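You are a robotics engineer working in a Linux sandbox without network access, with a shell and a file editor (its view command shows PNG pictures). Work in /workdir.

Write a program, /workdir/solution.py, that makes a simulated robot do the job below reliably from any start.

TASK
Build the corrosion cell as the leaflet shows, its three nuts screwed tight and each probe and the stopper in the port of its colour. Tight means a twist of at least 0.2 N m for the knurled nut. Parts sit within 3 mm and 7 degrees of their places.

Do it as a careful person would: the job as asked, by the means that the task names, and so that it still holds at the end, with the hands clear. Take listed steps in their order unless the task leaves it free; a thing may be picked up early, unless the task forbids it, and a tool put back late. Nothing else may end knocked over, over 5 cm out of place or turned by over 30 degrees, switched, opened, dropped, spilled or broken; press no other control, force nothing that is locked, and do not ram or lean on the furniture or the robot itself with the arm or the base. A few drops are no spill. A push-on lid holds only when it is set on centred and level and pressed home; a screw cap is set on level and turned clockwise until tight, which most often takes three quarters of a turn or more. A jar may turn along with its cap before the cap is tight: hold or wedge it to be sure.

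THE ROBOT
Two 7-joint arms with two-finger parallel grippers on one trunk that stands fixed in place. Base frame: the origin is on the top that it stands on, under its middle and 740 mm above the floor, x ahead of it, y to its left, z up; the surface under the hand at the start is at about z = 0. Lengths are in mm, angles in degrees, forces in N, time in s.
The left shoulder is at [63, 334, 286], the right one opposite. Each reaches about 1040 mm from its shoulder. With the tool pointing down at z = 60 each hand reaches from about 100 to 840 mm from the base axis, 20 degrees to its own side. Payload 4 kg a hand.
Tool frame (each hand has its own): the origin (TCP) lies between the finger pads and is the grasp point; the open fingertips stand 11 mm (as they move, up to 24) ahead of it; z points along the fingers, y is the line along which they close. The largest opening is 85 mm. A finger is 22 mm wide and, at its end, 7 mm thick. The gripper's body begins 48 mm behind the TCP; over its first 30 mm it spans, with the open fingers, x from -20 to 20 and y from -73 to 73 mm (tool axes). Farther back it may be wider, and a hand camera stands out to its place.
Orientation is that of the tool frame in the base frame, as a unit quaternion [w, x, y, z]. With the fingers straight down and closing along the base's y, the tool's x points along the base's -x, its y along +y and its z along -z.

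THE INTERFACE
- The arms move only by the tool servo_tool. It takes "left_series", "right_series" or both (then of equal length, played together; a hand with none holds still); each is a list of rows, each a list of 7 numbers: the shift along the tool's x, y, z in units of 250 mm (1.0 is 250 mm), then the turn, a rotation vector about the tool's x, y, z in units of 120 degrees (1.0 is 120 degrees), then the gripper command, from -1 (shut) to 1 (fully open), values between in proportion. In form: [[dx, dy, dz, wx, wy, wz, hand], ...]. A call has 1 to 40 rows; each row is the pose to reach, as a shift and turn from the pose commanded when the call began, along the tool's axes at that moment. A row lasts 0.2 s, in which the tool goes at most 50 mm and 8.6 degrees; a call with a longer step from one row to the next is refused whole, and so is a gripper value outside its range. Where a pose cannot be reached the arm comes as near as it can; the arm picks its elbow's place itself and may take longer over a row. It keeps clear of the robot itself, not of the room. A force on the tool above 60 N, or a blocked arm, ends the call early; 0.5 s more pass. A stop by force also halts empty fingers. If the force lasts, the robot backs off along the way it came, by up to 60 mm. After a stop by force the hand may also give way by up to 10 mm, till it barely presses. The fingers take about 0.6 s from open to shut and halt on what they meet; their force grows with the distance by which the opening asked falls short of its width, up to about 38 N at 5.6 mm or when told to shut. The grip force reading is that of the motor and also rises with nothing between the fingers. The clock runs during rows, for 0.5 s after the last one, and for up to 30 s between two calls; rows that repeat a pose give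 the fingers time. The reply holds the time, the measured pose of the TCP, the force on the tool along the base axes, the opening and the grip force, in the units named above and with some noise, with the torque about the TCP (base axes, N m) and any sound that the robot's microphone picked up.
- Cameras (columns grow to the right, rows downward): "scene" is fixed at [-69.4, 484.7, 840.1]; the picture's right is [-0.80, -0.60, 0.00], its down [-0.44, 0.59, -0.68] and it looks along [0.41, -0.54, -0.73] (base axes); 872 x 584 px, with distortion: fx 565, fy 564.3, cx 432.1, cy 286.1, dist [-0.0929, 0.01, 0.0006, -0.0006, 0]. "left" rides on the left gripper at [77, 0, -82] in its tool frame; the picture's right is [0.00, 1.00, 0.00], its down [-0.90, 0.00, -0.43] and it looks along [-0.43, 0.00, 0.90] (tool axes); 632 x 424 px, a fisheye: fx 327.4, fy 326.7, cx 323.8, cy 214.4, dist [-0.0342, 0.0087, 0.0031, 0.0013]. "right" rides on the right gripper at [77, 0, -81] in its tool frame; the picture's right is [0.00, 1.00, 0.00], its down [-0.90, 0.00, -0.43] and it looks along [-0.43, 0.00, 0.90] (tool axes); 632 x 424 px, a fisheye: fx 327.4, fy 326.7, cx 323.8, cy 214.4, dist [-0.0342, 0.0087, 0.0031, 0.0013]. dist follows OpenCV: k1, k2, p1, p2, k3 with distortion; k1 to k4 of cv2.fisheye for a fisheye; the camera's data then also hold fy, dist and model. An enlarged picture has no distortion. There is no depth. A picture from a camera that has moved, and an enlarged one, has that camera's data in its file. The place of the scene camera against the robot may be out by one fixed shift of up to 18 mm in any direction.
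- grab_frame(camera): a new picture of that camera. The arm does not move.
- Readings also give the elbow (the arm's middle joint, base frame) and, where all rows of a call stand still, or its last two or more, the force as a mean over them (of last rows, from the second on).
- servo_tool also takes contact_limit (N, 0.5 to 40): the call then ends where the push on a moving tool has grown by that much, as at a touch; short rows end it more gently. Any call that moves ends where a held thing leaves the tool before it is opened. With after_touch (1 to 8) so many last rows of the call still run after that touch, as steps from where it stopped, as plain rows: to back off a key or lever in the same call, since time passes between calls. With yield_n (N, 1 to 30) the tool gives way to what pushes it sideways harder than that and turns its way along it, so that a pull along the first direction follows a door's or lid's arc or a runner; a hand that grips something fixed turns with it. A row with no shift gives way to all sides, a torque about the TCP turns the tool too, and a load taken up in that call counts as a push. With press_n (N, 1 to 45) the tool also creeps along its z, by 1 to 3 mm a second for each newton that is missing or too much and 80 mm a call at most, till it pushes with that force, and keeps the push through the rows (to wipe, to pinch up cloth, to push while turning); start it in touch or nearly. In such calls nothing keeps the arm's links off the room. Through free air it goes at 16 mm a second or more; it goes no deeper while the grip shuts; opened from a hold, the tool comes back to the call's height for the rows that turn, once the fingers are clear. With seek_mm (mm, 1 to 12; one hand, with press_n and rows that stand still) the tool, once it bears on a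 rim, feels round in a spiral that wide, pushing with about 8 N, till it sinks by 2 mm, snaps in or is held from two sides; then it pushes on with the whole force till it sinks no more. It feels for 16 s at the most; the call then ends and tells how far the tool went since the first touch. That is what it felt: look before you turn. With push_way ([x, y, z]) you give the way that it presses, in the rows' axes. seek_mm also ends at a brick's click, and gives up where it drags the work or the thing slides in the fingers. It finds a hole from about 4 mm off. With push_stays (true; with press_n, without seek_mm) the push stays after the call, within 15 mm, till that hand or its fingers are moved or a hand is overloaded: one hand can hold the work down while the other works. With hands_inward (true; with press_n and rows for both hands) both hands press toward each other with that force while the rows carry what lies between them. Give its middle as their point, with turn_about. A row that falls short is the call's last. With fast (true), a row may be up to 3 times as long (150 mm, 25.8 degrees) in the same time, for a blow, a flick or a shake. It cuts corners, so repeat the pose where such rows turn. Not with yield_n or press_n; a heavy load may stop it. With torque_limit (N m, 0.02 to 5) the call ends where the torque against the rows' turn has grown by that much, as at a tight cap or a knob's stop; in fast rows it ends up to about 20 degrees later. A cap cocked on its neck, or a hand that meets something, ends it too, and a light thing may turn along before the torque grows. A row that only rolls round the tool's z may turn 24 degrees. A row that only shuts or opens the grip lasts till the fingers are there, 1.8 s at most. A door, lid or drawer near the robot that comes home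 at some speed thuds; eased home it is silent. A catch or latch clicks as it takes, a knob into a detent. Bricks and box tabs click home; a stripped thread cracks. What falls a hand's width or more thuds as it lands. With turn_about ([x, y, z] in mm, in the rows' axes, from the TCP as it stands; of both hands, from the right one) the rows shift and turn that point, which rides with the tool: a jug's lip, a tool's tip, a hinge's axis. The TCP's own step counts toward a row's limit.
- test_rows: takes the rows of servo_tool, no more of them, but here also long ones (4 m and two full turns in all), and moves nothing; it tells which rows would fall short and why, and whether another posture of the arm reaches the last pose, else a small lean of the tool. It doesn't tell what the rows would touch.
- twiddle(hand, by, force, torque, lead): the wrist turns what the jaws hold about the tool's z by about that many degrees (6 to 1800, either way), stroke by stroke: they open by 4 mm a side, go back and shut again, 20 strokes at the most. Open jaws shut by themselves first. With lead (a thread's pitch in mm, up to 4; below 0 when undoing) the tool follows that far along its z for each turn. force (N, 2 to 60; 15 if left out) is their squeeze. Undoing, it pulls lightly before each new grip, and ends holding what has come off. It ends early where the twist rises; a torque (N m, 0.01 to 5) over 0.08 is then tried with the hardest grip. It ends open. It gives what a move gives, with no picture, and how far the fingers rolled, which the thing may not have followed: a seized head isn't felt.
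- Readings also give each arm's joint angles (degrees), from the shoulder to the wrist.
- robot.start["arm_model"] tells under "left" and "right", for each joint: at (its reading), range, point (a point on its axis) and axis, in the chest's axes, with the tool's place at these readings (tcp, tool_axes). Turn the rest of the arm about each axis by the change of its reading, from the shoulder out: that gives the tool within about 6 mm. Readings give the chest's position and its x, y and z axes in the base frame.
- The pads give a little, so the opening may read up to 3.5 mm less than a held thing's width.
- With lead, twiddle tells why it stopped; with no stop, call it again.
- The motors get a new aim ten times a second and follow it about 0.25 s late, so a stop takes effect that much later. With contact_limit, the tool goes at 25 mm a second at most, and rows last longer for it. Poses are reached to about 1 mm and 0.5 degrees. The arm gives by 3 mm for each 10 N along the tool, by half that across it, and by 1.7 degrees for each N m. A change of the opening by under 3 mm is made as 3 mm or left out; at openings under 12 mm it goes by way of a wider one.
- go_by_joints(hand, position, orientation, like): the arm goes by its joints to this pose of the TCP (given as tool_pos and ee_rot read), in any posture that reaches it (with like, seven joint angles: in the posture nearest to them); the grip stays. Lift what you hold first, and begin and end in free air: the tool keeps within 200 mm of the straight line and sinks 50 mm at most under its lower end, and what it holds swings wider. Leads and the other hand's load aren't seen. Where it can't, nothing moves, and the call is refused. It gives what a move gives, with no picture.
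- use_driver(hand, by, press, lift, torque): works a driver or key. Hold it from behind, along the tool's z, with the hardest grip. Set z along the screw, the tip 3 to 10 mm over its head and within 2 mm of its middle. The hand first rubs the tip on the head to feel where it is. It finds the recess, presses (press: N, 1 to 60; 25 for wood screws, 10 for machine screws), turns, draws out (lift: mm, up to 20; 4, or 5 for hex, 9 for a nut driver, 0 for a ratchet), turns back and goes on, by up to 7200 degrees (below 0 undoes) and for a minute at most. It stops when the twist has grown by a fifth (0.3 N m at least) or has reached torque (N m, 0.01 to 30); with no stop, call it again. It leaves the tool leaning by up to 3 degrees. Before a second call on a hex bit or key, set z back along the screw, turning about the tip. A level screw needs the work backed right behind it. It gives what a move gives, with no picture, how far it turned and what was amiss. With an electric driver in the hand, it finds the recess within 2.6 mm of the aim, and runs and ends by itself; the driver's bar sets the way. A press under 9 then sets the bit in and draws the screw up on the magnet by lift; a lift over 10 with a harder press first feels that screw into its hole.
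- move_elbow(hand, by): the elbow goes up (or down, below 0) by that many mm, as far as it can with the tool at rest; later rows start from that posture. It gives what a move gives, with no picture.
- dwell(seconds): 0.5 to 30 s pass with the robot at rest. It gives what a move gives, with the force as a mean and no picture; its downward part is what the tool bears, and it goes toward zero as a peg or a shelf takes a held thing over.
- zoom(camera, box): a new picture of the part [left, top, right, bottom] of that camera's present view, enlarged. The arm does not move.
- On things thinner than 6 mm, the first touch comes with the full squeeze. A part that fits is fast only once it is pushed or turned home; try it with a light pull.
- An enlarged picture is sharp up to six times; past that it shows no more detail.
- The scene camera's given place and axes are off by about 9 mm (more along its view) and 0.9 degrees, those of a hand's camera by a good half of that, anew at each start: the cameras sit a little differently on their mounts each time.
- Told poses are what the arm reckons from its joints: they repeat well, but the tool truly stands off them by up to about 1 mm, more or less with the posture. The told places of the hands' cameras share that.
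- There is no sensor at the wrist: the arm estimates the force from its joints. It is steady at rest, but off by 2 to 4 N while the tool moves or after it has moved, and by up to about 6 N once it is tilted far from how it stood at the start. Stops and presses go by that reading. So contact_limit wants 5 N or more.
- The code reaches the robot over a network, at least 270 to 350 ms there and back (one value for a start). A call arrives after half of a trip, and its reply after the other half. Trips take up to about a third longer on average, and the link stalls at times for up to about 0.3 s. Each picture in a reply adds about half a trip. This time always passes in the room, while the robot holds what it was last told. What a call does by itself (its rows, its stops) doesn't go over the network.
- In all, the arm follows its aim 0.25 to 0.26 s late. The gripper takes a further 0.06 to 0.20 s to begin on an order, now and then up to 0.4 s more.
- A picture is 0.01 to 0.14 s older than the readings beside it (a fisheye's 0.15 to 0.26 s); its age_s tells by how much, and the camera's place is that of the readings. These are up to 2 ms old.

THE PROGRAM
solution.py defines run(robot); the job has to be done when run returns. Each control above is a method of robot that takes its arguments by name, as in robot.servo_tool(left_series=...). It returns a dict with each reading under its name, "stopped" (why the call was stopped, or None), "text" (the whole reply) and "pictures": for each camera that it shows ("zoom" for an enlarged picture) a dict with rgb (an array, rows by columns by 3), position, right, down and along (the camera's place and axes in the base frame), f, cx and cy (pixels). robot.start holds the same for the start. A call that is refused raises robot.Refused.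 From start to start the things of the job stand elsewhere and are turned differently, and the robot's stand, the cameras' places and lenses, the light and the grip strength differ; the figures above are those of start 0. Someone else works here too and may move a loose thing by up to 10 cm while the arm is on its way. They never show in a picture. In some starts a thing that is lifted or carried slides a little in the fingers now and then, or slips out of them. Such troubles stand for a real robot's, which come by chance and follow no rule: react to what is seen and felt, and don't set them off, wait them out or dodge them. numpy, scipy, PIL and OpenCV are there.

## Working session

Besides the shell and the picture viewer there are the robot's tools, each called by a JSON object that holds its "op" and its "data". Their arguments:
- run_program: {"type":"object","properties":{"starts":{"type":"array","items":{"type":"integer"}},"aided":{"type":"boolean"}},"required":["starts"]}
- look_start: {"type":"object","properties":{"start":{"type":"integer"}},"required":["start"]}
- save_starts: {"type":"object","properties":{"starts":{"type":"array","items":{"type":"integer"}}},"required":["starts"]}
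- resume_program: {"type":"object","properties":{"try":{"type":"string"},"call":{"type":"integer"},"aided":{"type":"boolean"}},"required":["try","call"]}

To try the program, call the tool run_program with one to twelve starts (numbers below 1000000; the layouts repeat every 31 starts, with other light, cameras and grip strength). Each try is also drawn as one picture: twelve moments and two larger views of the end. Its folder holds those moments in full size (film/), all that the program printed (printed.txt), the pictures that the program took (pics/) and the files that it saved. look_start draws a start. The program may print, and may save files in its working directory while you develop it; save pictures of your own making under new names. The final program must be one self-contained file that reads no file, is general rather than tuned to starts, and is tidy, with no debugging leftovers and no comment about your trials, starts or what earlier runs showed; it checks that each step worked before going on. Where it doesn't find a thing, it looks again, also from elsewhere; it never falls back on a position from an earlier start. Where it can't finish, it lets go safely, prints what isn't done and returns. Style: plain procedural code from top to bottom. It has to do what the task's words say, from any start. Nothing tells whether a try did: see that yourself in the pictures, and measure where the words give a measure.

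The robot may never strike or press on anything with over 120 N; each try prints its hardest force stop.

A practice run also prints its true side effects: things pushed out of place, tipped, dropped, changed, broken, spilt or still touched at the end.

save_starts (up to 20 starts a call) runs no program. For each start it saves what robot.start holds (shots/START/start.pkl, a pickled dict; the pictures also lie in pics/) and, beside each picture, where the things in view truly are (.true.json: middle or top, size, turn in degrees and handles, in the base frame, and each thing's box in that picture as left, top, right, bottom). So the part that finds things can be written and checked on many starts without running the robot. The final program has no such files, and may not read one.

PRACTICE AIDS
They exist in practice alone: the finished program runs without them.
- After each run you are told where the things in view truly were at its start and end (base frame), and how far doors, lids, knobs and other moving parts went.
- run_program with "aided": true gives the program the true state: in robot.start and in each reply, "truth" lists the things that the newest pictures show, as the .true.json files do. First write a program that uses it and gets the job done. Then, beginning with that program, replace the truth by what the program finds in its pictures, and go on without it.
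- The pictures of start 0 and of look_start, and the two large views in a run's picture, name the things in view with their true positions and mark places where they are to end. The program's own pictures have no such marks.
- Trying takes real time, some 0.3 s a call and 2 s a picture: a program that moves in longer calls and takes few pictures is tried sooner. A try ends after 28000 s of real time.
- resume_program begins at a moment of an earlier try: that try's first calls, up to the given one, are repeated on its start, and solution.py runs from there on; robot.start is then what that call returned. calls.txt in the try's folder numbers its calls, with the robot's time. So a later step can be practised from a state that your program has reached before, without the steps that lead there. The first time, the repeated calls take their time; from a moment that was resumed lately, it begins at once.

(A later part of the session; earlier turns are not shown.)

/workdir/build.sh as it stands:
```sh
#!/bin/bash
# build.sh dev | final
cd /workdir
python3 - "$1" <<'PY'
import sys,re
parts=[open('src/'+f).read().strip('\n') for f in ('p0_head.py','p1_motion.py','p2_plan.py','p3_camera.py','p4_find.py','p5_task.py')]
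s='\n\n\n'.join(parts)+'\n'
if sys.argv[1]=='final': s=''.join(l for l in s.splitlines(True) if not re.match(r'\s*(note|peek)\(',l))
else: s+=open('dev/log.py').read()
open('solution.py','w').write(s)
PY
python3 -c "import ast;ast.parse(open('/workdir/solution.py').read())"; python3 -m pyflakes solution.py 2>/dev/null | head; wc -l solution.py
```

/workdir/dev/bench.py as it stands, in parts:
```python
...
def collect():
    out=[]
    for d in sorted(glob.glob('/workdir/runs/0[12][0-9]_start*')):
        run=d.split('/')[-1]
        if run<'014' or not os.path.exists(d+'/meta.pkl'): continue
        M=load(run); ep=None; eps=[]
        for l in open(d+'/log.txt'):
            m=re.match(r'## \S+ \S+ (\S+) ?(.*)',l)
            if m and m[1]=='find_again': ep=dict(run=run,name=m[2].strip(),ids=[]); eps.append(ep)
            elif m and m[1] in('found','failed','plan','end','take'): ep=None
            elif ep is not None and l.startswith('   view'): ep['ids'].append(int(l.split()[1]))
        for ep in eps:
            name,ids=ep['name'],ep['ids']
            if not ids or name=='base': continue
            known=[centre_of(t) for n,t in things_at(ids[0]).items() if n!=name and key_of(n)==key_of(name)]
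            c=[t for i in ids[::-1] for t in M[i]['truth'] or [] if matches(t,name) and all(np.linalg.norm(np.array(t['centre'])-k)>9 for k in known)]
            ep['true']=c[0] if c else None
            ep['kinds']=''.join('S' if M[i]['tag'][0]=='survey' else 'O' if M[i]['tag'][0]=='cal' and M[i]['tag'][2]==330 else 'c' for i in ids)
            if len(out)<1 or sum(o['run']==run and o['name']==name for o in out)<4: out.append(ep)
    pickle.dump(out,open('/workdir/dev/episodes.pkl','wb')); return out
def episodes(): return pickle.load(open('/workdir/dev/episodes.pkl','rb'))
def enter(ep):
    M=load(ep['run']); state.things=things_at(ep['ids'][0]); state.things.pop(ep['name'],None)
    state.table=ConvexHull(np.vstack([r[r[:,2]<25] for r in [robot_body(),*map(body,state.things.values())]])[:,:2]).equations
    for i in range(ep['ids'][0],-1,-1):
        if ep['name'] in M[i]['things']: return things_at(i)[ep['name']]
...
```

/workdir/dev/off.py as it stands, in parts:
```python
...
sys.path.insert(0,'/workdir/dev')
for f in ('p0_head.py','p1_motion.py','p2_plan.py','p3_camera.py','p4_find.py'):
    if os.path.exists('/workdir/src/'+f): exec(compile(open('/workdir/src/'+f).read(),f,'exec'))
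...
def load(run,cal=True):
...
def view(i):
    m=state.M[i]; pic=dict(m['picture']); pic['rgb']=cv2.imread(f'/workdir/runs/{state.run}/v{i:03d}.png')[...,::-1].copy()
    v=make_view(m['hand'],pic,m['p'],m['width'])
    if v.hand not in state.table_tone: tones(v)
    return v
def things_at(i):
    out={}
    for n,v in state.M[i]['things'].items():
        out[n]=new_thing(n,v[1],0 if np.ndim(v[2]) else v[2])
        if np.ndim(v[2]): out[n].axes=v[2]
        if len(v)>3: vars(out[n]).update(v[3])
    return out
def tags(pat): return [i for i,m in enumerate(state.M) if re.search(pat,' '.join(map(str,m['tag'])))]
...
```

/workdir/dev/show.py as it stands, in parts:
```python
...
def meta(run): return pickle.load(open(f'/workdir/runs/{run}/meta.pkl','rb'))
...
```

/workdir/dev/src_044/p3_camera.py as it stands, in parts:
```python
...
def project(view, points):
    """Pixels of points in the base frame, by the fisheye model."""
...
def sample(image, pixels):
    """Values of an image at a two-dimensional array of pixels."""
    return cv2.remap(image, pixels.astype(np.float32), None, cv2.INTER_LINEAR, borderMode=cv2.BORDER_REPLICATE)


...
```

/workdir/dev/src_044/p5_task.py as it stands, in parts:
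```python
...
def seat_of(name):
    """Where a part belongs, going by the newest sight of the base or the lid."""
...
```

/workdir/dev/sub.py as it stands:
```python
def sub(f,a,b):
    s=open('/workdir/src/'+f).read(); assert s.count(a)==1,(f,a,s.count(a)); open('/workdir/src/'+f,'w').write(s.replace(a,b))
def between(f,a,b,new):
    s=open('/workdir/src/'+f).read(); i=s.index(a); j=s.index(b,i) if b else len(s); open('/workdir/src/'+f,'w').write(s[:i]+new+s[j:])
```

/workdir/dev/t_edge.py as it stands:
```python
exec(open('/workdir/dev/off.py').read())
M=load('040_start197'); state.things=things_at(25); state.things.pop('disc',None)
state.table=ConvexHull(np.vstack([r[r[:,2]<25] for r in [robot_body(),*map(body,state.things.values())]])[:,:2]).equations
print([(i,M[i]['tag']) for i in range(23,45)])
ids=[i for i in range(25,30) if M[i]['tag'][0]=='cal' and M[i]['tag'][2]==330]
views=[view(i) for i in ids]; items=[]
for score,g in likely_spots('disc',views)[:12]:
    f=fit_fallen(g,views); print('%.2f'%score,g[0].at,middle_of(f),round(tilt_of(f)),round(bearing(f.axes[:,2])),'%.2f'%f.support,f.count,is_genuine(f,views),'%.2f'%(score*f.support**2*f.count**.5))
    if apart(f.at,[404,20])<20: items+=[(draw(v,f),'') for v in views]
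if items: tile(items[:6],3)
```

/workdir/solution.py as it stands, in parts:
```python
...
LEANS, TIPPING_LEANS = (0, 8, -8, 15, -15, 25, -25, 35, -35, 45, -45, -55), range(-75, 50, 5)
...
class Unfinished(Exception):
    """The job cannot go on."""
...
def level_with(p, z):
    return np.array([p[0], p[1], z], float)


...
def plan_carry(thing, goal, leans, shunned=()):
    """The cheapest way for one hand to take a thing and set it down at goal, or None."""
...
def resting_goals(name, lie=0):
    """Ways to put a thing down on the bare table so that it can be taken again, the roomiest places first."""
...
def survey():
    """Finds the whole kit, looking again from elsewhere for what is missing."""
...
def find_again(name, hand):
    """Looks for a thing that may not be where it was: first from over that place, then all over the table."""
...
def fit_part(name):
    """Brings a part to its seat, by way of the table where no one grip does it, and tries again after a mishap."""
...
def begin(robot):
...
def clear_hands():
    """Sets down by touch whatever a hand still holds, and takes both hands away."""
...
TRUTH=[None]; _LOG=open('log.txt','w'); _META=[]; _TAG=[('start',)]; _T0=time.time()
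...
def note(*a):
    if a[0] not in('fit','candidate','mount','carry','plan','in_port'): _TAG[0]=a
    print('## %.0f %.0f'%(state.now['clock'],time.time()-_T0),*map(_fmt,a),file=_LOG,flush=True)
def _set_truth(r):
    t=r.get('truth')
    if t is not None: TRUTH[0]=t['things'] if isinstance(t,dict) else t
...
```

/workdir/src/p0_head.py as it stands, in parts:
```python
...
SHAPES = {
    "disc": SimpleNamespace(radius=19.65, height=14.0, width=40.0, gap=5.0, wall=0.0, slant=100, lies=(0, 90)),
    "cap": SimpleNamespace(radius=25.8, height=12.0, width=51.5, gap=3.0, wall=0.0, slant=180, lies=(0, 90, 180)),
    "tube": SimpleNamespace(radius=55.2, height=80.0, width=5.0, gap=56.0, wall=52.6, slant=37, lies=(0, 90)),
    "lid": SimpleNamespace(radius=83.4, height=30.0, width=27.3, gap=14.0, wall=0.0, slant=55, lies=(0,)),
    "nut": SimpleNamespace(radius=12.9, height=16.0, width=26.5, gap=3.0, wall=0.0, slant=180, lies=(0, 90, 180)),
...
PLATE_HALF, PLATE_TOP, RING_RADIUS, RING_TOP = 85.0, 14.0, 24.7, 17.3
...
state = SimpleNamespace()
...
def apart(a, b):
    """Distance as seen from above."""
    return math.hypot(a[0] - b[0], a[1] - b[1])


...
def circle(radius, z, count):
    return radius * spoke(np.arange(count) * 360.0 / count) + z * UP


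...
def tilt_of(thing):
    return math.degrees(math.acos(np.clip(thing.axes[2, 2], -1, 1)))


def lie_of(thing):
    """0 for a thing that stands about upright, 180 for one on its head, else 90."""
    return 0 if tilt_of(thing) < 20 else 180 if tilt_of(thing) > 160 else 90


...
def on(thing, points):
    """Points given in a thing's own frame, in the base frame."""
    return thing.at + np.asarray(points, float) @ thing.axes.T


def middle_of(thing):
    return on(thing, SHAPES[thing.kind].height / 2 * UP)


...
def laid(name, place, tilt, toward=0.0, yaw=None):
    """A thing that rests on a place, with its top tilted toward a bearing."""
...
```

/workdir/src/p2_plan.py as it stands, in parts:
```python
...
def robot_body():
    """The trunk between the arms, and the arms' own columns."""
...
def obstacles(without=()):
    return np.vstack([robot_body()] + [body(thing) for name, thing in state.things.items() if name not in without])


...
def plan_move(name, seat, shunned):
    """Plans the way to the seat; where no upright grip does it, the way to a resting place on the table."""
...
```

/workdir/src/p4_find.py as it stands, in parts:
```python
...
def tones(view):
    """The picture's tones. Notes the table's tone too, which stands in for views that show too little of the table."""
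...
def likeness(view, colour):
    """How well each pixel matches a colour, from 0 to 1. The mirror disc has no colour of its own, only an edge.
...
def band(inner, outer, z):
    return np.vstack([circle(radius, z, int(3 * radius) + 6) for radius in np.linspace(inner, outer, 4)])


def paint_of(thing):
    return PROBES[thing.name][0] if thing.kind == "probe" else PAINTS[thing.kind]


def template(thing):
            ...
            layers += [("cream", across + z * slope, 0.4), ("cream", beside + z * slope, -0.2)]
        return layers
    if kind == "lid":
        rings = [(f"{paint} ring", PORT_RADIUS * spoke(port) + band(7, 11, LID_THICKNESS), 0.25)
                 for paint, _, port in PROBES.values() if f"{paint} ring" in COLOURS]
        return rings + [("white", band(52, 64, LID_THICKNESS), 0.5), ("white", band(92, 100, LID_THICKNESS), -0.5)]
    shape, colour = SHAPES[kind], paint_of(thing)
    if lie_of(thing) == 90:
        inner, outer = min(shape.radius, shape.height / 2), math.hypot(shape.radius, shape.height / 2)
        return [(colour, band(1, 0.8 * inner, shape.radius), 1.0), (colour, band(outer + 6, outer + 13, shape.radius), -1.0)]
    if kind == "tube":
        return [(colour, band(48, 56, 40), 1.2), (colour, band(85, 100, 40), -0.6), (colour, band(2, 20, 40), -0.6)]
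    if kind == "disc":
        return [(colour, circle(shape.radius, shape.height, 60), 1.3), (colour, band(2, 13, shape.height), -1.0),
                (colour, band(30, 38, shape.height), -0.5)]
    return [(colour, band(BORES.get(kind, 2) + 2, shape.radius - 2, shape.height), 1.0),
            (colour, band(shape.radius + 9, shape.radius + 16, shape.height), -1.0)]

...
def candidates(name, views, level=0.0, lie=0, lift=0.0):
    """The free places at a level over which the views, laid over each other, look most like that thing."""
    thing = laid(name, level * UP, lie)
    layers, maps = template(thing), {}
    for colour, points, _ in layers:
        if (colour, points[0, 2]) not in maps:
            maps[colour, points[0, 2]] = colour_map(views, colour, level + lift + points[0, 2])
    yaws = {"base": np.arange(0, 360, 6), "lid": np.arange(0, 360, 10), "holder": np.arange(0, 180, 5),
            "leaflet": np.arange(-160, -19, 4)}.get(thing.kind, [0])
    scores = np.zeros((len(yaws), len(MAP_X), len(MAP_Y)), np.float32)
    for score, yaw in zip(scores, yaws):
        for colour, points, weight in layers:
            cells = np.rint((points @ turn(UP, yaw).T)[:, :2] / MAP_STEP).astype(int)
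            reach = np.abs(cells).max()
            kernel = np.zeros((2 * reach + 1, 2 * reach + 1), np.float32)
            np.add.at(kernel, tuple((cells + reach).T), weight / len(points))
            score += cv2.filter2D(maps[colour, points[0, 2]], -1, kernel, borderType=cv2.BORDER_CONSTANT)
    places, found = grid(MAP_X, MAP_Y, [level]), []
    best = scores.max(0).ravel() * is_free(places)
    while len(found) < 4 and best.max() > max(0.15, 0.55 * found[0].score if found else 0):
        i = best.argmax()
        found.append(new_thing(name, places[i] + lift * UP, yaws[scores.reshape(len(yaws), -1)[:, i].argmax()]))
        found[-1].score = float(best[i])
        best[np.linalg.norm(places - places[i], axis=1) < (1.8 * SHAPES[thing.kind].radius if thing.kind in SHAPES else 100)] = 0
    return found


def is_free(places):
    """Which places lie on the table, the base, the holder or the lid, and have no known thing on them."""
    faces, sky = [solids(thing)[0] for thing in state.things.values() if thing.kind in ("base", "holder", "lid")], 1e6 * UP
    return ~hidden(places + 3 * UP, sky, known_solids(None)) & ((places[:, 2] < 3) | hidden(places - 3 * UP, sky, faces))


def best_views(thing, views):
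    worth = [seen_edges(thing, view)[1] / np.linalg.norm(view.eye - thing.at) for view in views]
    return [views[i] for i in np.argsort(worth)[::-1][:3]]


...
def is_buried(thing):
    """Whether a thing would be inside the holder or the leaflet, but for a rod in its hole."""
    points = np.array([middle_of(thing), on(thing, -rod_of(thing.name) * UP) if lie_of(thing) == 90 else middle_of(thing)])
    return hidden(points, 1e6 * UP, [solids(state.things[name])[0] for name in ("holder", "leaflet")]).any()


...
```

View /workdir/pics/m.png

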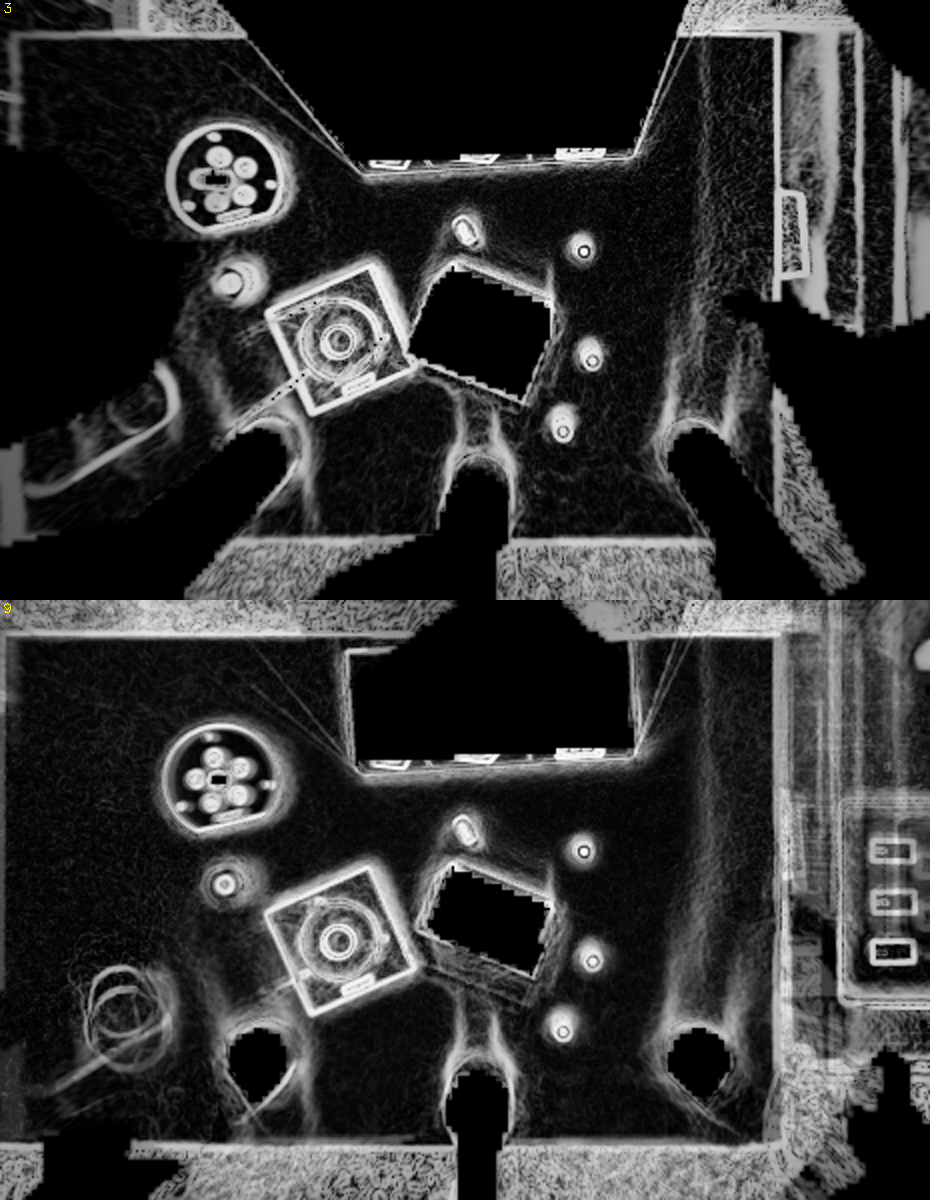

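```bash
cd /workdir && python3 - <<'E'
import sys; sys.path.insert(0,'dev')
from sub import *
sub('p4_find.py','''        inner, outer = min(shape.radius, shape.height / 2), math.hypot(shape.radius, shape.height / 2)
''','''        inner = shape.radius if kind == "disc" else min(shape.radius, shape.height / 2)
        outer = math.hypot(shape.radius, shape.height / 2)
''')
E
OMP_NUM_THREADS=1 python3 dev/t_edge.py
```

```text
[(23, ('take', 'disc', 0)), (24, ('lifted', 'disc')), (25, ('cal', 'left', 330, 0)), (26, ('cal', 'left', 330, 70)), (27, ('cal', 'left', 330, -70)), (28, ('cal', 'left', 170, 0)), (29, ('cal', 'left', 170, 110)), (30, ('cal', 'left', 170, -110)), (31, ('cal', 'left', 170, 0)), (32, ('cal', 'left', 170, 110)), (33, ('cal', 'left', 170, -110)), (34, ('cal', 'left', 170, 0)), (35, ('cal', 'left', 170, 110)), (36, ('cal', 'left', 170, -110)), (37, ('survey', 'left', -55)), (38, ('survey', 'left', -5)), (39, ('survey', 'left', 40)), (40, ('survey', 'right', -55)), (41, ('survey', 'right', -5)), (42, ('survey', 'right', 40)), (43, ('cal', 'right', 170, 0)), (44, ('cal', 'right', 170, 110))]
0.64 [ 219. -168.    0.] [ 220.2  -170.72   19.65] 90 -103 0.45 189 True 1.76
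0.58 [ 117. -126.    0.] [ 115.45 -126.66   19.65] 90 -105 0.47 188 True 1.73
0.56 [ 381. -150.    0.] [ 370.26 -148.86   19.65] 90 -167 0.37 277 True 1.32
0.54 [ 510. -135.    0.] [ 518.87 -136.99   19.65] 90 -6 0.49 182 True 1.74
0.45 [240. 207.  10.] [238.9  206.45  17.  ] 0 0 0.89 192 False 5.04
0.42 [240. 204.  14.] [237.46 207.82  21.  ] 0 0 0.57 282 False 2.32
0.40 [495. 339.  10.] [487.06 348.33  32.12] 105 -102 0.62 151 True 1.87
0.38 [507. 378.  10.] [501.41 384.07  20.31] 10 45 0.53 152 True 1.33
0.38 [423. 408.  10.] [423.92 410.39  17.  ] 0 0 0.54 129 True 1.28
0.37 [531. 411.  10.] [522.06 397.94  29.65] 90 120 0.48 171 True 1.11
0.37 [444. 321.  10.] [448.13 317.47  17.  ] 0 0 0.45 188 True 1.03
0.36 [183. 174.  14.] [187.13 187.5   33.65] 90 45 0.46 282 True 1.25
```

```bash
cd /workdir && python3 - <<'E'
import sys; sys.path.insert(0,'dev')
from sub import *
sub('p4_find.py','''    best = scores.max(0).ravel() * is_free(places)
''','''    margin = 9 if name == "disc" and lie else 1  # On its rim it is a mere knot of edges, as is the border of any known thing.
    best = (scores.max(0) * ndimage.minimum_filter(is_free(places).reshape(scores.shape[1:]), margin)).ravel()
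''')
E
OMP_NUM_THREADS=1 python3 dev/t_edge.py | tail -n +2
```

```text
0.53 [ 126. -126.    0.] [ 116.55 -127.37   19.65] 90 -111 0.46 189 True 1.52
0.48 [402.  12.   0.] [403.69  19.93  19.65] 90 -57 0.78 282 True 4.96
0.45 [240. 207.  10.] [238.9  206.45  17.  ] 0 0 0.89 192 False 5.04
0.44 [ 231. -168.    0.] [ 219.14 -167.7    19.65] 90 92 0.42 188 True 1.05
0.42 [240. 204.  14.] [237.46 207.82  21.  ] 0 0 0.57 282 False 2.32
0.40 [495. 339.  10.] [487.06 348.33  32.12] 105 -102 0.62 151 True 1.87
0.38 [507. 378.  10.] [501.41 384.07  20.31] 10 45 0.53 152 True 1.33
0.38 [423. 408.  10.] [423.92 410.39  17.  ] 0 0 0.54 129 True 1.28
0.37 [531. 411.  10.] [522.06 397.94  29.65] 90 120 0.48 171 True 1.11
0.37 [444. 321.  10.] [448.13 317.47  17.  ] 0 0 0.45 188 True 1.03
0.36 [183. 174.  14.] [187.13 187.5   33.65] 90 45 0.46 282 True 1.25
0.35 [180. 177.  10.] [187.49 178.28  29.65] 90 144 0.58 197 True 1.64
```

```bash
cd /workdir/dev && export OMP_NUM_THREADS=1; sed -i "s#0\[12\]\[0-9\]_start#0[124][0-9]_start#" bench.py; python3 bench.py | head -1 | cut -c1-400; (timeout 550 python3 t_search.py 0 disc d > /tmp/o0 2>&1 & timeout 550 python3 t_search.py 1 disc d > /tmp/o1 2>&1; wait); cat /tmp/o0 /tmp/o1
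```

```text
214 Counter({('nut', True): 42, ('tube', True): 29, ('disc', True): 27, ('cap', True): 23, ('lid', True): 21, ('graphite electrode', True): 14, ('reference electrode', True): 13, ('temperature probe', True): 12, ('port stopper', True): 11, ('nut', False): 10, ('gas tube', True): 5, ('temperature probe', False): 4, ('tube', False): 1, ('reference electrode', False): 1, ('graphite electrode', False)
0 0140 disc 11s *0.60/0.71/241/0.6 *0.64/0.71/241/0.6 0.47/0.43/278/1.0 0.46/0.27/188/0.1 0.45/0.44/190/1.0 0.44/0.39/260/1.0 0.43/0.35/95/1.0 0.43/0.90/126/0.9 0.42/0.38/168/1.0
10 0143 disc 10s *0.60/0.66/253/0.6 *0.59/0.66/253/0.6 0.55/0.73/93/1.0 0.46/0.57/94/1.0 0.44/0.48/169/0.1 0.44/0.72/81/1.0 0.43/0.42/174/1.0 0.42/0.41/94/0.7 0.39/0.39/168/0.5
50 01733 disc 12s 0.60/0.12/251/0.4 *0.71/0.72/242/0.4 0.63/0.77/264/1.0 0.54/0.60/68/1.0 0.51/0.31/188/0.2 0.50/0.40/192/0.6 0.43/0.31/189/0.4 0.43/0.43/268/1.0 0.38/0.67/127/1.0
58 01737 disc 13s 0.60/0.15/268/0.2 *0.62/0.75/274/0.5 0.61/0.94/231/0.9 0.49/0.39/186/0.3 0.44/0.42/188/1.0 0.44/0.47/282/0.9 0.43/0.32/188/0.5 0.43/0.47/145/1.0 0.43/0.66/100/1.0
66 01738 disc 12s 0.60/0.10/128/0.4 0.69/0.81/278/0.9 *0.59/0.60/268/0.8 0.44/0.44/179/1.0 0.43/0.41/237/1.0 0.40/0.31/282/1.0 0.40/0.48/189/0.7 0.40/0.41/266/1.0 0.39/0.56/189/1.0
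70 01741 disc 11s 0.60/0.03/280/0.1 0.84/0.81/266/0.9 0.51/0.46/213/1.0 0.39/0.33/282/1.0 0.39/0.35/171/1.0 0.38/0.33/247/1.0 0.37/0.44/196/0.9 0.35/0.46/94/0.7 *0.35/0.88/277/1.0
82 01747 disc 11s 0.60/0.05/221/0.0 *0.74/0.84/273/0.8 0.71/0.82/275/0.8 0.51/0.44/283/1.0 0.47/0.37/189/0.0 0.46/0.63/94/0.8 0.46/0.52/283/1.0 0.44/0.34/188/0.2 0.38/0.55/184/0.9
100 01878 disc 10s *0.60/0.65/241/0.8 0.57/0.94/153/0.9 0.55/0.69/36/1.0 0.48/0.50/168/0.0 *0.44/0.62/250/0.8 0.44/0.69/71/1.0 0.41/0.53/94/0.1 0.41/0.50/184/1.0 0.40/0.59/128/1.0
106 01880 disc 11s 0.60/0.07/280/0.6 *0.83/0.91/246/0.6 0.64/0.72/253/0.9 0.47/0.50/281/0.3 0.46/0.49/282/1.0 0.43/0.41/282/1.0 0.42/0.56/189/1.0 0.41/0.50/94/1.0 0.40/0.50/265/1.0
118 01996 disc 9s *0.60/0.61/241/0.6 0.57/0.67/253/0.7 0.51/0.82/94/1.0 0.45/0.46/154/0.1 0.45/0.56/90/1.0 0.45/0.41/95/0.3 0.44/0.50/95/0.8 0.44/0.38/183/1.0 0.43/0.30/72/1.0
180 021166 disc 10s 0.60/0.06/282/0.1 *0.92/0.94/256/0.4 0.56/0.40/167/1.0 0.52/0.45/282/1.0 0.47/0.42/284/1.0 0.46/0.40/94/1.0 0.41/0.34/163/1.0 0.37/0.45/142/1.0 0.37/0.53/94/0.9
184 021168 disc 11s 0.60/0.04/187/0.0 0.81/0.88/250/0.9 *0.80/0.80/268/0.6 0.48/0.49/255/1.0 0.48/0.43/284/1.0 0.45/0.37/192/0.6 0.43/0.65/114/1.0 0.40/0.34/188/0.5 0.38/0.36/273/1.0
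200 040192 disc 11s 0.60/0.06/250/0.1 *0.68/0.84/279/0.8 0.49/0.62/76/1.0 0.49/0.96/185/1.0 0.47/0.37/190/0.3 0.45/0.53/139/1.0 0.44/0.49/178/1.0 0.42/0.44/190/1.0 0.41/0.33/188/0.3
204 040197 disc 11s 0.60/0.74/273/1.0 0.80/0.87/269/1.0 0.51/0.42/282/1.0 0.50/0.42/283/1.0 0.50/0.43/93/1.0 0.43/0.39/94/0.4 0.42/0.52/94/0.1 *0.42/0.76/229/1.0 0.40/0.42/189/0.9
206 040197 disc 11s 0.60/0.74/273/0.9 0.80/0.88/272/0.9 0.49/0.44/282/1.0 0.47/0.42/282/1.0 0.45/0.44/94/1.0 0.43/0.40/93/0.4 *0.43/0.80/236/0.9 0.42/0.48/95/0.3 0.41/0.30/192/0.7
212 040203 disc 11s 0.60/0.06/240/0.1 0.68/0.83/216/0.9 *0.65/0.74/274/0.9 0.43/0.44/190/1.0 0.43/0.44/131/1.0 0.41/0.45/94/0.3 0.41/0.43/94/0.0 0.39/0.32/189/1.0 0.39/0.48/278/1.0
13 0146 disc 10s 0.60/0.09/185/0.1 *0.80/0.79/276/0.6 0.68/0.82/234/0.9 0.48/0.42/180/0.4 0.45/0.35/189/0.6 0.43/0.39/42/1.0 0.42/0.47/188/0.3 0.41/0.50/174/0.9 0.38/0.53/189/1.0
21 01516 disc 12s 0.60/0.02/240/0.0 0.74/0.96/159/1.0 *0.61/0.76/278/0.6 0.47/0.62/94/0.9 0.46/0.31/282/0.9 0.46/0.55/60/1.0 0.45/0.36/226/1.0 0.45/0.34/230/1.0 0.42/0.48/94/0.2
73 01744 disc 13s 0.60/0.01/216/0.0 0.81/0.87/192/1.0 0.62/0.68/261/0.9 0.51/0.46/284/1.0 0.50/0.36/186/0.1 0.48/0.54/232/1.0 0.47/0.31/192/0.9 0.42/0.57/83/1.0 0.41/0.65/57/1.0
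91 01870 disc 6s *0.60/0.94/87/1.0 *0.66/0.94/88/1.0 0.48/0.48/94/0.3 0.41/0.48/94/1.0 0.41/0.68/94/1.0 0.40/0.35/94/1.0 0.38/0.40/94/0.2 0.38/0.47/64/0.8 0.37/0.98/19/0.0
97 01875 disc 12s *0.60/0.62/232/0.6 0.58/0.96/181/1.0 0.48/0.50/284/1.0 *0.46/0.63/235/0.6 0.45/0.45/94/0.0 0.41/0.39/148/0.0 0.41/0.31/188/0.1 0.40/0.62/78/1.0 0.39/0.44/189/0.9
101 01878 disc 11s 0.60/0.09/188/0.3 *0.80/0.82/269/0.5 0.49/0.45/257/1.0 0.46/0.69/265/1.0 0.44/0.73/95/1.0 0.39/0.49/106/0.0 0.39/0.43/282/1.0 0.37/0.48/188/1.0 0.35/0.53/149/1.0
107 01880 disc 11s 0.60/0.21/182/0.9 *0.91/0.97/253/0.5 0.61/0.73/221/1.0 0.48/0.51/94/1.0 0.41/0.41/187/1.0 0.40/0.45/284/0.9 0.40/0.51/189/1.0 0.38/0.53/229/0.9 0.38/0.34/125/0.9
189 025625 disc 10s 0.60/0.04/241/0.2 *0.54/0.72/277/0.7 0.47/0.31/182/1.0 0.47/0.46/112/1.0 0.46/0.37/189/1.0 0.44/0.33/187/0.2 0.43/0.27/188/0.2 0.42/0.34/188/0.2 0.40/0.31/163/0.4
203 040197 disc 10s 0.60/0.00/0/0.0 0.53/0.46/189/1.0 *0.48/0.78/282/1.0 0.45/0.89/192/1.0 0.44/0.42/188/1.0 0.40/0.62/151/1.0 0.38/0.53/152/1.0 0.38/0.54/129/0.4 0.37/0.48/171/0.7
205 040197 disc 10s 0.60/0.74/274/0.9 0.82/0.87/269/0.9 0.49/0.43/282/1.0 0.48/0.44/282/1.0 0.45/0.50/94/1.0 0.45/0.40/94/0.4 0.43/0.43/94/0.2 *0.43/0.78/234/1.0 0.42/0.38/95/0.3
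213 040203 disc 10s 0.60/0.10/228/0.1 *0.74/0.87/262/0.6 0.46/0.37/188/0.5 0.45/0.48/42/1.0 0.44/0.58/79/1.0 0.43/0.49/255/1.0 0.42/0.48/189/1.0 0.42/0.31/188/0.1 0.41/0.42/188/0.4
```

```bash
cd /workdir/dev && cat > /tmp/q.py <<'E'
import sys; sys.path.insert(0,'/workdir/dev')
from bench import *
E=episodes()
for part in (0,1):
    R=pickle.load(open(f'/tmp/rough_d_{part}.pkl','rb'))
    for k,rows in R.items():
        enter(E[k]); b=state.things['base'].at
        rk=sorted(rows,key=lambda r:-r['score']*r['fit'].support**2*r['fit'].count**.5*(0.2+r['gen']))
        print(k,'true',np.round(np.array(E[k]['true']['centre'])-b).tolist(),E[k]['true']['tilt'],'rank',[i for i,r in enumerate(rk) if r['right']],[ (np.round(middle_of(r['fit'])-b).tolist(),round(tilt_of(r['fit'])),round(r['fit'].support,2),r['gen']) for r in rows if apart(middle_of(r['fit']),b)<20 and not r['right']])
E
python3 /tmp/q.py
```

```text
0 true [-114.0, 244.0, 7.0] 0 rank [0, 1] [([-2.0, 4.0, 17.0], 0, 0.9, False)]
10 true [-35.0, 396.0, 7.0] 0 rank [0, 1] [([1.0, 7.0, 21.0], 0, 0.73, True)]
50 true [159.0, 67.0, 7.0] 0 rank [1] [([6.0, 1.0, 21.0], 0, 0.77, True)]
58 true [155.0, 84.0, 7.0] 0 rank [0] [([2.0, 1.0, 18.0], 7, 0.94, False)]
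66 true [35.0, -184.0, 7.0] 0 rank [1] [([2.0, -4.0, 21.0], 0, 0.81, True)]
70 true [37.0, -104.0, 15.0] 155 rank [1] [([1.0, -1.0, 22.0], 11, 0.81, True)]
82 true [-44.0, -5.0, 25.0] 169 rank [0] [([2.0, 1.0, 22.0], 9, 0.82, True)]
100 true [-198.0, 94.0, 7.0] 0 rank [0, 1] [([-3.0, 2.0, 17.0], 0, 0.94, False)]
106 true [14.0, -31.0, 24.0] 8 rank [0] [([-1.0, -1.0, 20.0], 12, 0.72, True)]
118 true [-34.0, 393.0, 7.0] 0 rank [1] [([1.0, 4.0, 24.0], 14, 0.82, True)]
180 true [12.0, -6.0, 25.0] 0 rank [0] []
184 true [-30.0, 86.0, 21.0] 0 rank [1] [([1.0, 1.0, 20.0], 13, 0.88, True)]
200 true [119.0, 170.0, 7.0] 0 rank [0] [([3.0, 1.0, 17.0], 0, 0.96, False)]
204 true [169.0, -191.0, 20.0] 90 rank [2] [([0.0, 1.0, 23.0], 11, 0.74, True), ([1.0, 1.0, 23.0], 9, 0.87, True)]
206 true [169.0, -191.0, 20.0] 90 rank [2] [([-0.0, 1.0, 23.0], 11, 0.74, True), ([-0.0, 2.0, 24.0], 9, 0.88, True)]
212 true [77.0, 236.0, 7.0] 0 rank [1] [([4.0, 4.0, 21.0], 0, 0.83, True)]
13 true [124.0, 114.0, 7.0] 0 rank [0] [([2.0, 0.0, 20.0], 10, 0.82, True)]
21 true [-118.0, 96.0, 7.0] 0 rank [0] [([-3.0, 2.0, 17.0], 0, 0.96, False)]
73 true [-78.0, 98.0, 14.0] 24 rank [] [([-0.0, 2.0, 17.0], 0, 0.87, False)]
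91 true [-91.0, 361.0, 7.0] 0 rank [0, 1] [([0.0, 12.0, 34.0], 90, 0.98, True)]
97 true [-113.0, 229.0, 7.0] 0 rank [0, 1] [([-1.0, 3.0, 17.0], 0, 0.96, False)]
101 true [-26.0, 9.0, 24.0] 11 rank [0] [([2.0, 1.0, 24.0], 10, 0.69, True)]
107 true [3.0, 33.0, 24.0] 171 rank [0] [([0.0, -0.0, 28.0], 9, 0.73, True)]
189 true [2.0, 363.0, 7.0] 0 rank [0] []
203 true [169.0, -191.0, 20.0] 90 rank [0] [([4.0, -5.0, 17.0], 0, 0.89, False)]
205 true [169.0, -191.0, 20.0] 90 rank [2] [([0.0, 1.0, 23.0], 11, 0.74, True), ([1.0, 1.0, 23.0], 9, 0.87, True)]
213 true [3.0, 15.0, 25.0] 0 rank [0] []
```

```bash
cd /workdir/dev && cat > /tmp/q.py <<'E'
import sys,glob; sys.path.insert(0,'/workdir/dev')
from off import *
A=[];B=[]
for d in sorted(glob.glob('/workdir/runs/0[24][015]_start*'))[::1]:
    run=d.split('/')[-1]
    if not os.path.exists(d+'/meta.pkl'): continue
    M=load(run); t=tags('^take cap')
    if not t: continue
    T=things_at(t[0]); a=[i for i in tags('^after disc|^over cap|^enter cap') if i<t[0] or True][:1]
    if not a or 'disc' not in T: continue
    state.things=things_at(tags('^take')[0]); pts=on(state.things['base'],band(2,12,28))
    for i in tags('survey')[:6]: tones(view(i))
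    cal=[i for i in tags('^cal') if i<24 and M[i]['tag'][2]==215][:4]
    def sh(i):
        v=view(i); return float(sample(likeness(v,'plate'),project(v,pts)[None]).mean())
    e=np.median([sh(i) for i in cal]); state.things=T; pts=on(T['base'],band(2,12,28))
    last=[i for i in tags('^after disc') if i<t[0]][-1]
    A.append(e); B.append(sh(last))
print(np.sort(A).round(2)); print(np.sort(B).round(2))
E
OMP_NUM_THREADS=1 timeout 550 python3 /tmp/q.py
```

```text
[0.63 0.71 0.72 0.74 0.75 0.76 0.77 0.78 0.78 0.79 0.79 0.84 0.85 0.87 0.87 0.87 0.88 0.88 0.9  0.9  0.9  0.91 0.91 0.91 0.91 0.91 0.92 0.92 0.92 0.93 0.94 0.95]
[0.   0.   0.   0.   0.   0.   0.   0.   0.01 0.01 0.02 0.03 0.04 0.07 0.07 0.08 0.1  0.15 0.15 0.15 0.17 0.28 0.29 0.3  0.31 0.34 0.42 0.44 0.53 0.54 0.55 0.57]
```

```bash
cd /workdir && python3 - <<'E'
import sys; sys.path.insert(0,'dev')
from sub import *
between('p4_find.py','def has_its_colour','def stands_in_port','''def colour_at(points, colour, views):
    """How well the views show a colour at these points."""
    return np.median([sample(likeness(view, colour), project(view, points)[None]).mean() for view in views])


def has_its_colour(thing, views):
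    shape, colour = SHAPES[thing.kind], paint_of(thing)
    points = on(thing, circle(max(0.7 * shape.radius, shape.wall), 0.75 * shape.height, 24))
    return colour == "edge" or colour_at(points, colour, views) > 0.1


''')
between('p4_find.py','def is_genuine','def is_new','''def is_empty_seat(disc, views):
    """Whether what looks like the disc is only its seat, in which the bare plate shows."""
    middle, bare = middle_of(disc), colour_at(on(disc, band(2, 12, SHAPES["disc"].height)), "plate", views)
    return apart(middle, state.things["base"].at) < 15 and (middle[2] < PLATE_TOP + 5 or bare > min(disc.support, 0.7))


def is_genuine(fit, views):
    """Whether a fit has its thing's colour, and is not some known thing."""
    views, others = best_views(fit, views), [thing for thing in state.things.values() if thing.kind in ("nut", "probe")]
    if is_buried(fit) or (fit.name == "disc" and is_empty_seat(fit, views)):
        return False
    return all(np.linalg.norm(middle_of(fit) - middle_of(other)) > 15 for other in others) and has_its_colour(fit, views)


''')
E
cd dev; export OMP_NUM_THREADS=1; (timeout 550 python3 t_search.py 0 disc d > /tmp/o0 2>&1 & timeout 550 python3 t_search.py 1 disc d > /tmp/o1 2>&1; wait); cat > /tmp/q.py <<'E'
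import sys; sys.path.insert(0,'/workdir/dev')
from bench import *
E=episodes()
for part in (0,1):
    R=pickle.load(open(f'/tmp/rough_d_{part}.pkl','rb'))
    for k,rows in R.items():
        enter(E[k]); b=state.things['base'].at
        rk=sorted(rows,key=lambda r:-r['score']*r['fit'].support**2*r['fit'].count**.5*(0.2+r['gen']))
        print(k,'true',np.round(np.array(E[k]['true']['centre'])-b).tolist(),E[k]['true']['tilt'],'rank',[(i,r['gen']) for i,r in enumerate(rk) if r['right']],[ (round(tilt_of(r['fit'])),round(r['fit'].support,2),r['gen']) for r in rows if apart(middle_of(r['fit']),b)<20 and not r['right']])
E
python3 /tmp/q.py
```

```text
0 true [-114.0, 244.0, 7.0] 0 rank [(0, True), (1, True)] [(0, 0.9, False)]
10 true [-35.0, 396.0, 7.0] 0 rank [(0, True), (1, True)] [(0, 0.73, True)]
50 true [159.0, 67.0, 7.0] 0 rank [(1, True)] [(0, 0.77, True)]
58 true [155.0, 84.0, 7.0] 0 rank [(0, True)] [(7, 0.94, False)]
66 true [35.0, -184.0, 7.0] 0 rank [(1, True)] [(0, 0.81, True)]
70 true [37.0, -104.0, 15.0] 155 rank [(0, True)] [(11, 0.81, False)]
82 true [-44.0, -5.0, 25.0] 169 rank [(0, True)] [(9, 0.82, False)]
100 true [-198.0, 94.0, 7.0] 0 rank [(0, True), (1, True)] [(0, 0.94, False)]
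106 true [14.0, -31.0, 24.0] 8 rank [(0, True)] [(12, 0.72, False)]
118 true [-34.0, 393.0, 7.0] 0 rank [(1, True)] [(14, 0.82, True)]
180 true [12.0, -6.0, 25.0] 0 rank [(0, True)] []
184 true [-30.0, 86.0, 21.0] 0 rank [(0, True)] [(13, 0.88, False)]
200 true [119.0, 170.0, 7.0] 0 rank [(0, True)] [(0, 0.96, False)]
204 true [169.0, -191.0, 20.0] 90 rank [(0, True)] [(11, 0.74, False), (9, 0.87, False)]
206 true [169.0, -191.0, 20.0] 90 rank [(0, True)] [(11, 0.74, False), (9, 0.88, False)]
212 true [77.0, 236.0, 7.0] 0 rank [(0, True)] [(0, 0.83, False)]
13 true [124.0, 114.0, 7.0] 0 rank [(0, True)] [(10, 0.82, False)]
21 true [-118.0, 96.0, 7.0] 0 rank [(0, True)] [(0, 0.96, False)]
73 true [-78.0, 98.0, 14.0] 24 rank [] [(0, 0.87, False)]
91 true [-91.0, 361.0, 7.0] 0 rank [(0, True), (1, True)] [(90, 0.98, True)]
97 true [-113.0, 229.0, 7.0] 0 rank [(0, True), (1, True)] [(0, 0.96, False)]
101 true [-26.0, 9.0, 24.0] 11 rank [(0, True)] [(10, 0.69, True)]
107 true [3.0, 33.0, 24.0] 171 rank [(0, True)] [(9, 0.73, False)]
189 true [2.0, 363.0, 7.0] 0 rank [(0, True)] []
203 true [169.0, -191.0, 20.0] 90 rank [(0, True)] [(0, 0.89, False)]
205 true [169.0, -191.0, 20.0] 90 rank [(0, True)] [(11, 0.74, False), (9, 0.87, False)]
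213 true [3.0, 15.0, 25.0] 0 rank [(0, True)] []
```

```bash
cd /workdir && cat > /tmp/q.py <<'E'
exec(open('/workdir/dev/off.py').read())
exec(open('/workdir/src/p5_task.py').read())
rng=np.random.default_rng(0)
for run in ['040_start197','040_start187','040_start200']:
    M=load(run); state.things=things_at(tags('^take')[0]); state.cell=['base']; state.studs={}
    state.table=ConvexHull(np.vstack([r[r[:,2]<25] for r in [robot_body(),*map(body,state.things.values())]])[:,:2]).equations
    for k in range(7):
        rows=obstacles(['disc'])
        while True:
            at=np.array([404,20,0.]) if k==0 and '197' in run else np.r_[rng.uniform(100,480),rng.uniform(-300,500),0]
            if k==0 and '197' in run or (np.hypot(*(rows[:,:2]-at[:2]).T)-rows[:,3]).min()>24 and is_free(at[None])[0]: break
        state.things['disc']=laid('disc',at,90,-57 if k==0 else rng.uniform(0,360)); t0=time.time()
        p=plan_move('disc',seat_of('disc'),[])
        print(run,at,p and (p.hand,p.lean,p.tip,p.makeshift,round(p.cost),p.goal.at,lie_of(p.goal)),'%.0fs'%(time.time()-t0),flush=True)
E
OMP_NUM_THREADS=1 timeout 550 python3 /tmp/q.py
```

```text
040_start197 [404.  20.   0.] ('left', 35, -90.0, False, 76, array([ 290., -260.,    0.]), 0) 1s
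040_start197 [342.05 -84.17   0.  ] ('left', 35, -89.99999999999999, False, 75, array([ 290., -260.,    0.]), 0) 2s
040_start197 [446.85 185.31   0.  ] ('left', 40, -90.00000000000001, False, 69, array([ 290., -260.,    0.]), 0) 2s
040_start197 [306.58 448.06   0.  ] ('left', 40, -90.00000000000001, False, 64, array([ 290., -260.,    0.]), 0) 1s
040_start197 [166.75 390.54   0.  ] ('left', 40, -90.00000000000001, False, 64, array([ 290., -260.,    0.]), 0) 4s
040_start197 [ 110.76 -200.57    0.  ] ('left', 5, 0.0, False, 19, array([ 283.  , -260.  ,   19.65]), 90) 1s
040_start197 [245.8  497.77   0.  ] ('left', 40, -89.99999999999999, False, 62, array([ 290., -260.,    0.]), 0) 1s
040_start187 [361.61  11.14   0.  ] ('left', 0, 0.0, True, 34, array([ 157.  , -140.  ,   19.65]), 90) 4s
040_start187 [151.34 277.19   0.  ] ('left', 35, 0.0, True, 69, array([ 150.  , -147.  ,   19.65]), 90) 5s
040_start187 [217.89  88.67   0.  ] ('left', 0, 0.0, False, 11, array([ 157.  , -140.  ,   19.65]), 90) 4s
040_start187 [454.94 -13.76   0.  ] ('left', 0, 0.0, False, 8, array([ 157.  , -140.  ,   19.65]), 90) 4s
040_start187 [228.41  13.3    0.  ] ('right', 40, -90.00000000000001, False, 93, array([130., 100.,   0.]), 0) 3s
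040_start187 [ 433.06 -253.15    0.  ] ('right', 40, -90.00000000000001, False, 90, array([130., 100.,   0.]), 0) 5s
040_start187 [157.11  60.27   0.  ] ('left', 0, 0.0, False, 11, array([ 157.  , -140.  ,   19.65]), 90) 4s
040_start200 [ 187.64 -258.38    0.  ] ('left', 40, -90.00000000000001, False, 101, array([ 430., -100.,    0.]), 0) 1s
040_start200 [134.49 164.27   0.  ] ('right', -5, 0.0, False, 12, array([425.05, -44.95,  19.65]), 90) 1s
040_start200 [458.    -7.91   0.  ] ('right', 0, 0.0, False, 4, array([425.05, -44.95,  19.65]), 90) 1s
040_start200 [339.06 441.72   0.  ] ('left', 40, -90.00000000000001, False, 69, array([ 430., -100.,    0.]), 0) 1s
040_start200 [261.59 196.17   0.  ] ('left', 40, -89.99999999999999, False, 71, array([ 430., -100.,    0.]), 0) 1s
040_start200 [460.6   68.04   0.  ] ('left', 40, -89.99999999999999, False, 76, array([ 430., -100.,    0.]), 0) 2s
040_start200 [379.1  268.91   0.  ] ('left', 40, -90.0, False, 70, array([ 430., -100.,    0.]), 0) 1s
```

```bash
cd /workdir && cat > dev/exp_edge.py <<'E'

_pm=plan_move; _ST=[0]
def plan_move(name,seat,shunned):
    thing=state.things[name]
    if state.now['clock']>1100: raise Unfinished('clock')
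    if _ST[0]==0 and lie_of(thing)==90:
        _ST[0]=1; state.things[name]=laid(name,level_with(thing.at,0)+[30,40,0],0); find_again(name,'left' if thing.at[1]>0 else 'right'); t=state.things[name]
        print('found',middle_of(t).round().tolist(),round(tilt_of(t)),'%.2f'%t.support,'true',[(x['centre'],x['tilt']) for x in TRUTH[0] if 'disc' in x['name']])
    if _ST[0]==0:
        best=min([plan_carry(thing,g,TIPPING_LEANS,shunned) for g in resting_goals(name,90)[8:32]],key=cost_of)
        if best: return best
    return _pm(name,seat,shunned)
def run(robot):
    _set_truth(robot.start); begin(robot)
    try:
        survey(); fit_part('disc'); print('ok',_ST,state.now['clock'])
    except Unfinished as e: print('FAILED',e)
    except Exception: traceback.print_exc(file=_LOG); _LOG.flush(); print('CRASH')
    clear_hands(); note('end')
E
./build.sh dev && cat dev/exp_edge.py >> solution.py
```

```text
1970 solution.py
```

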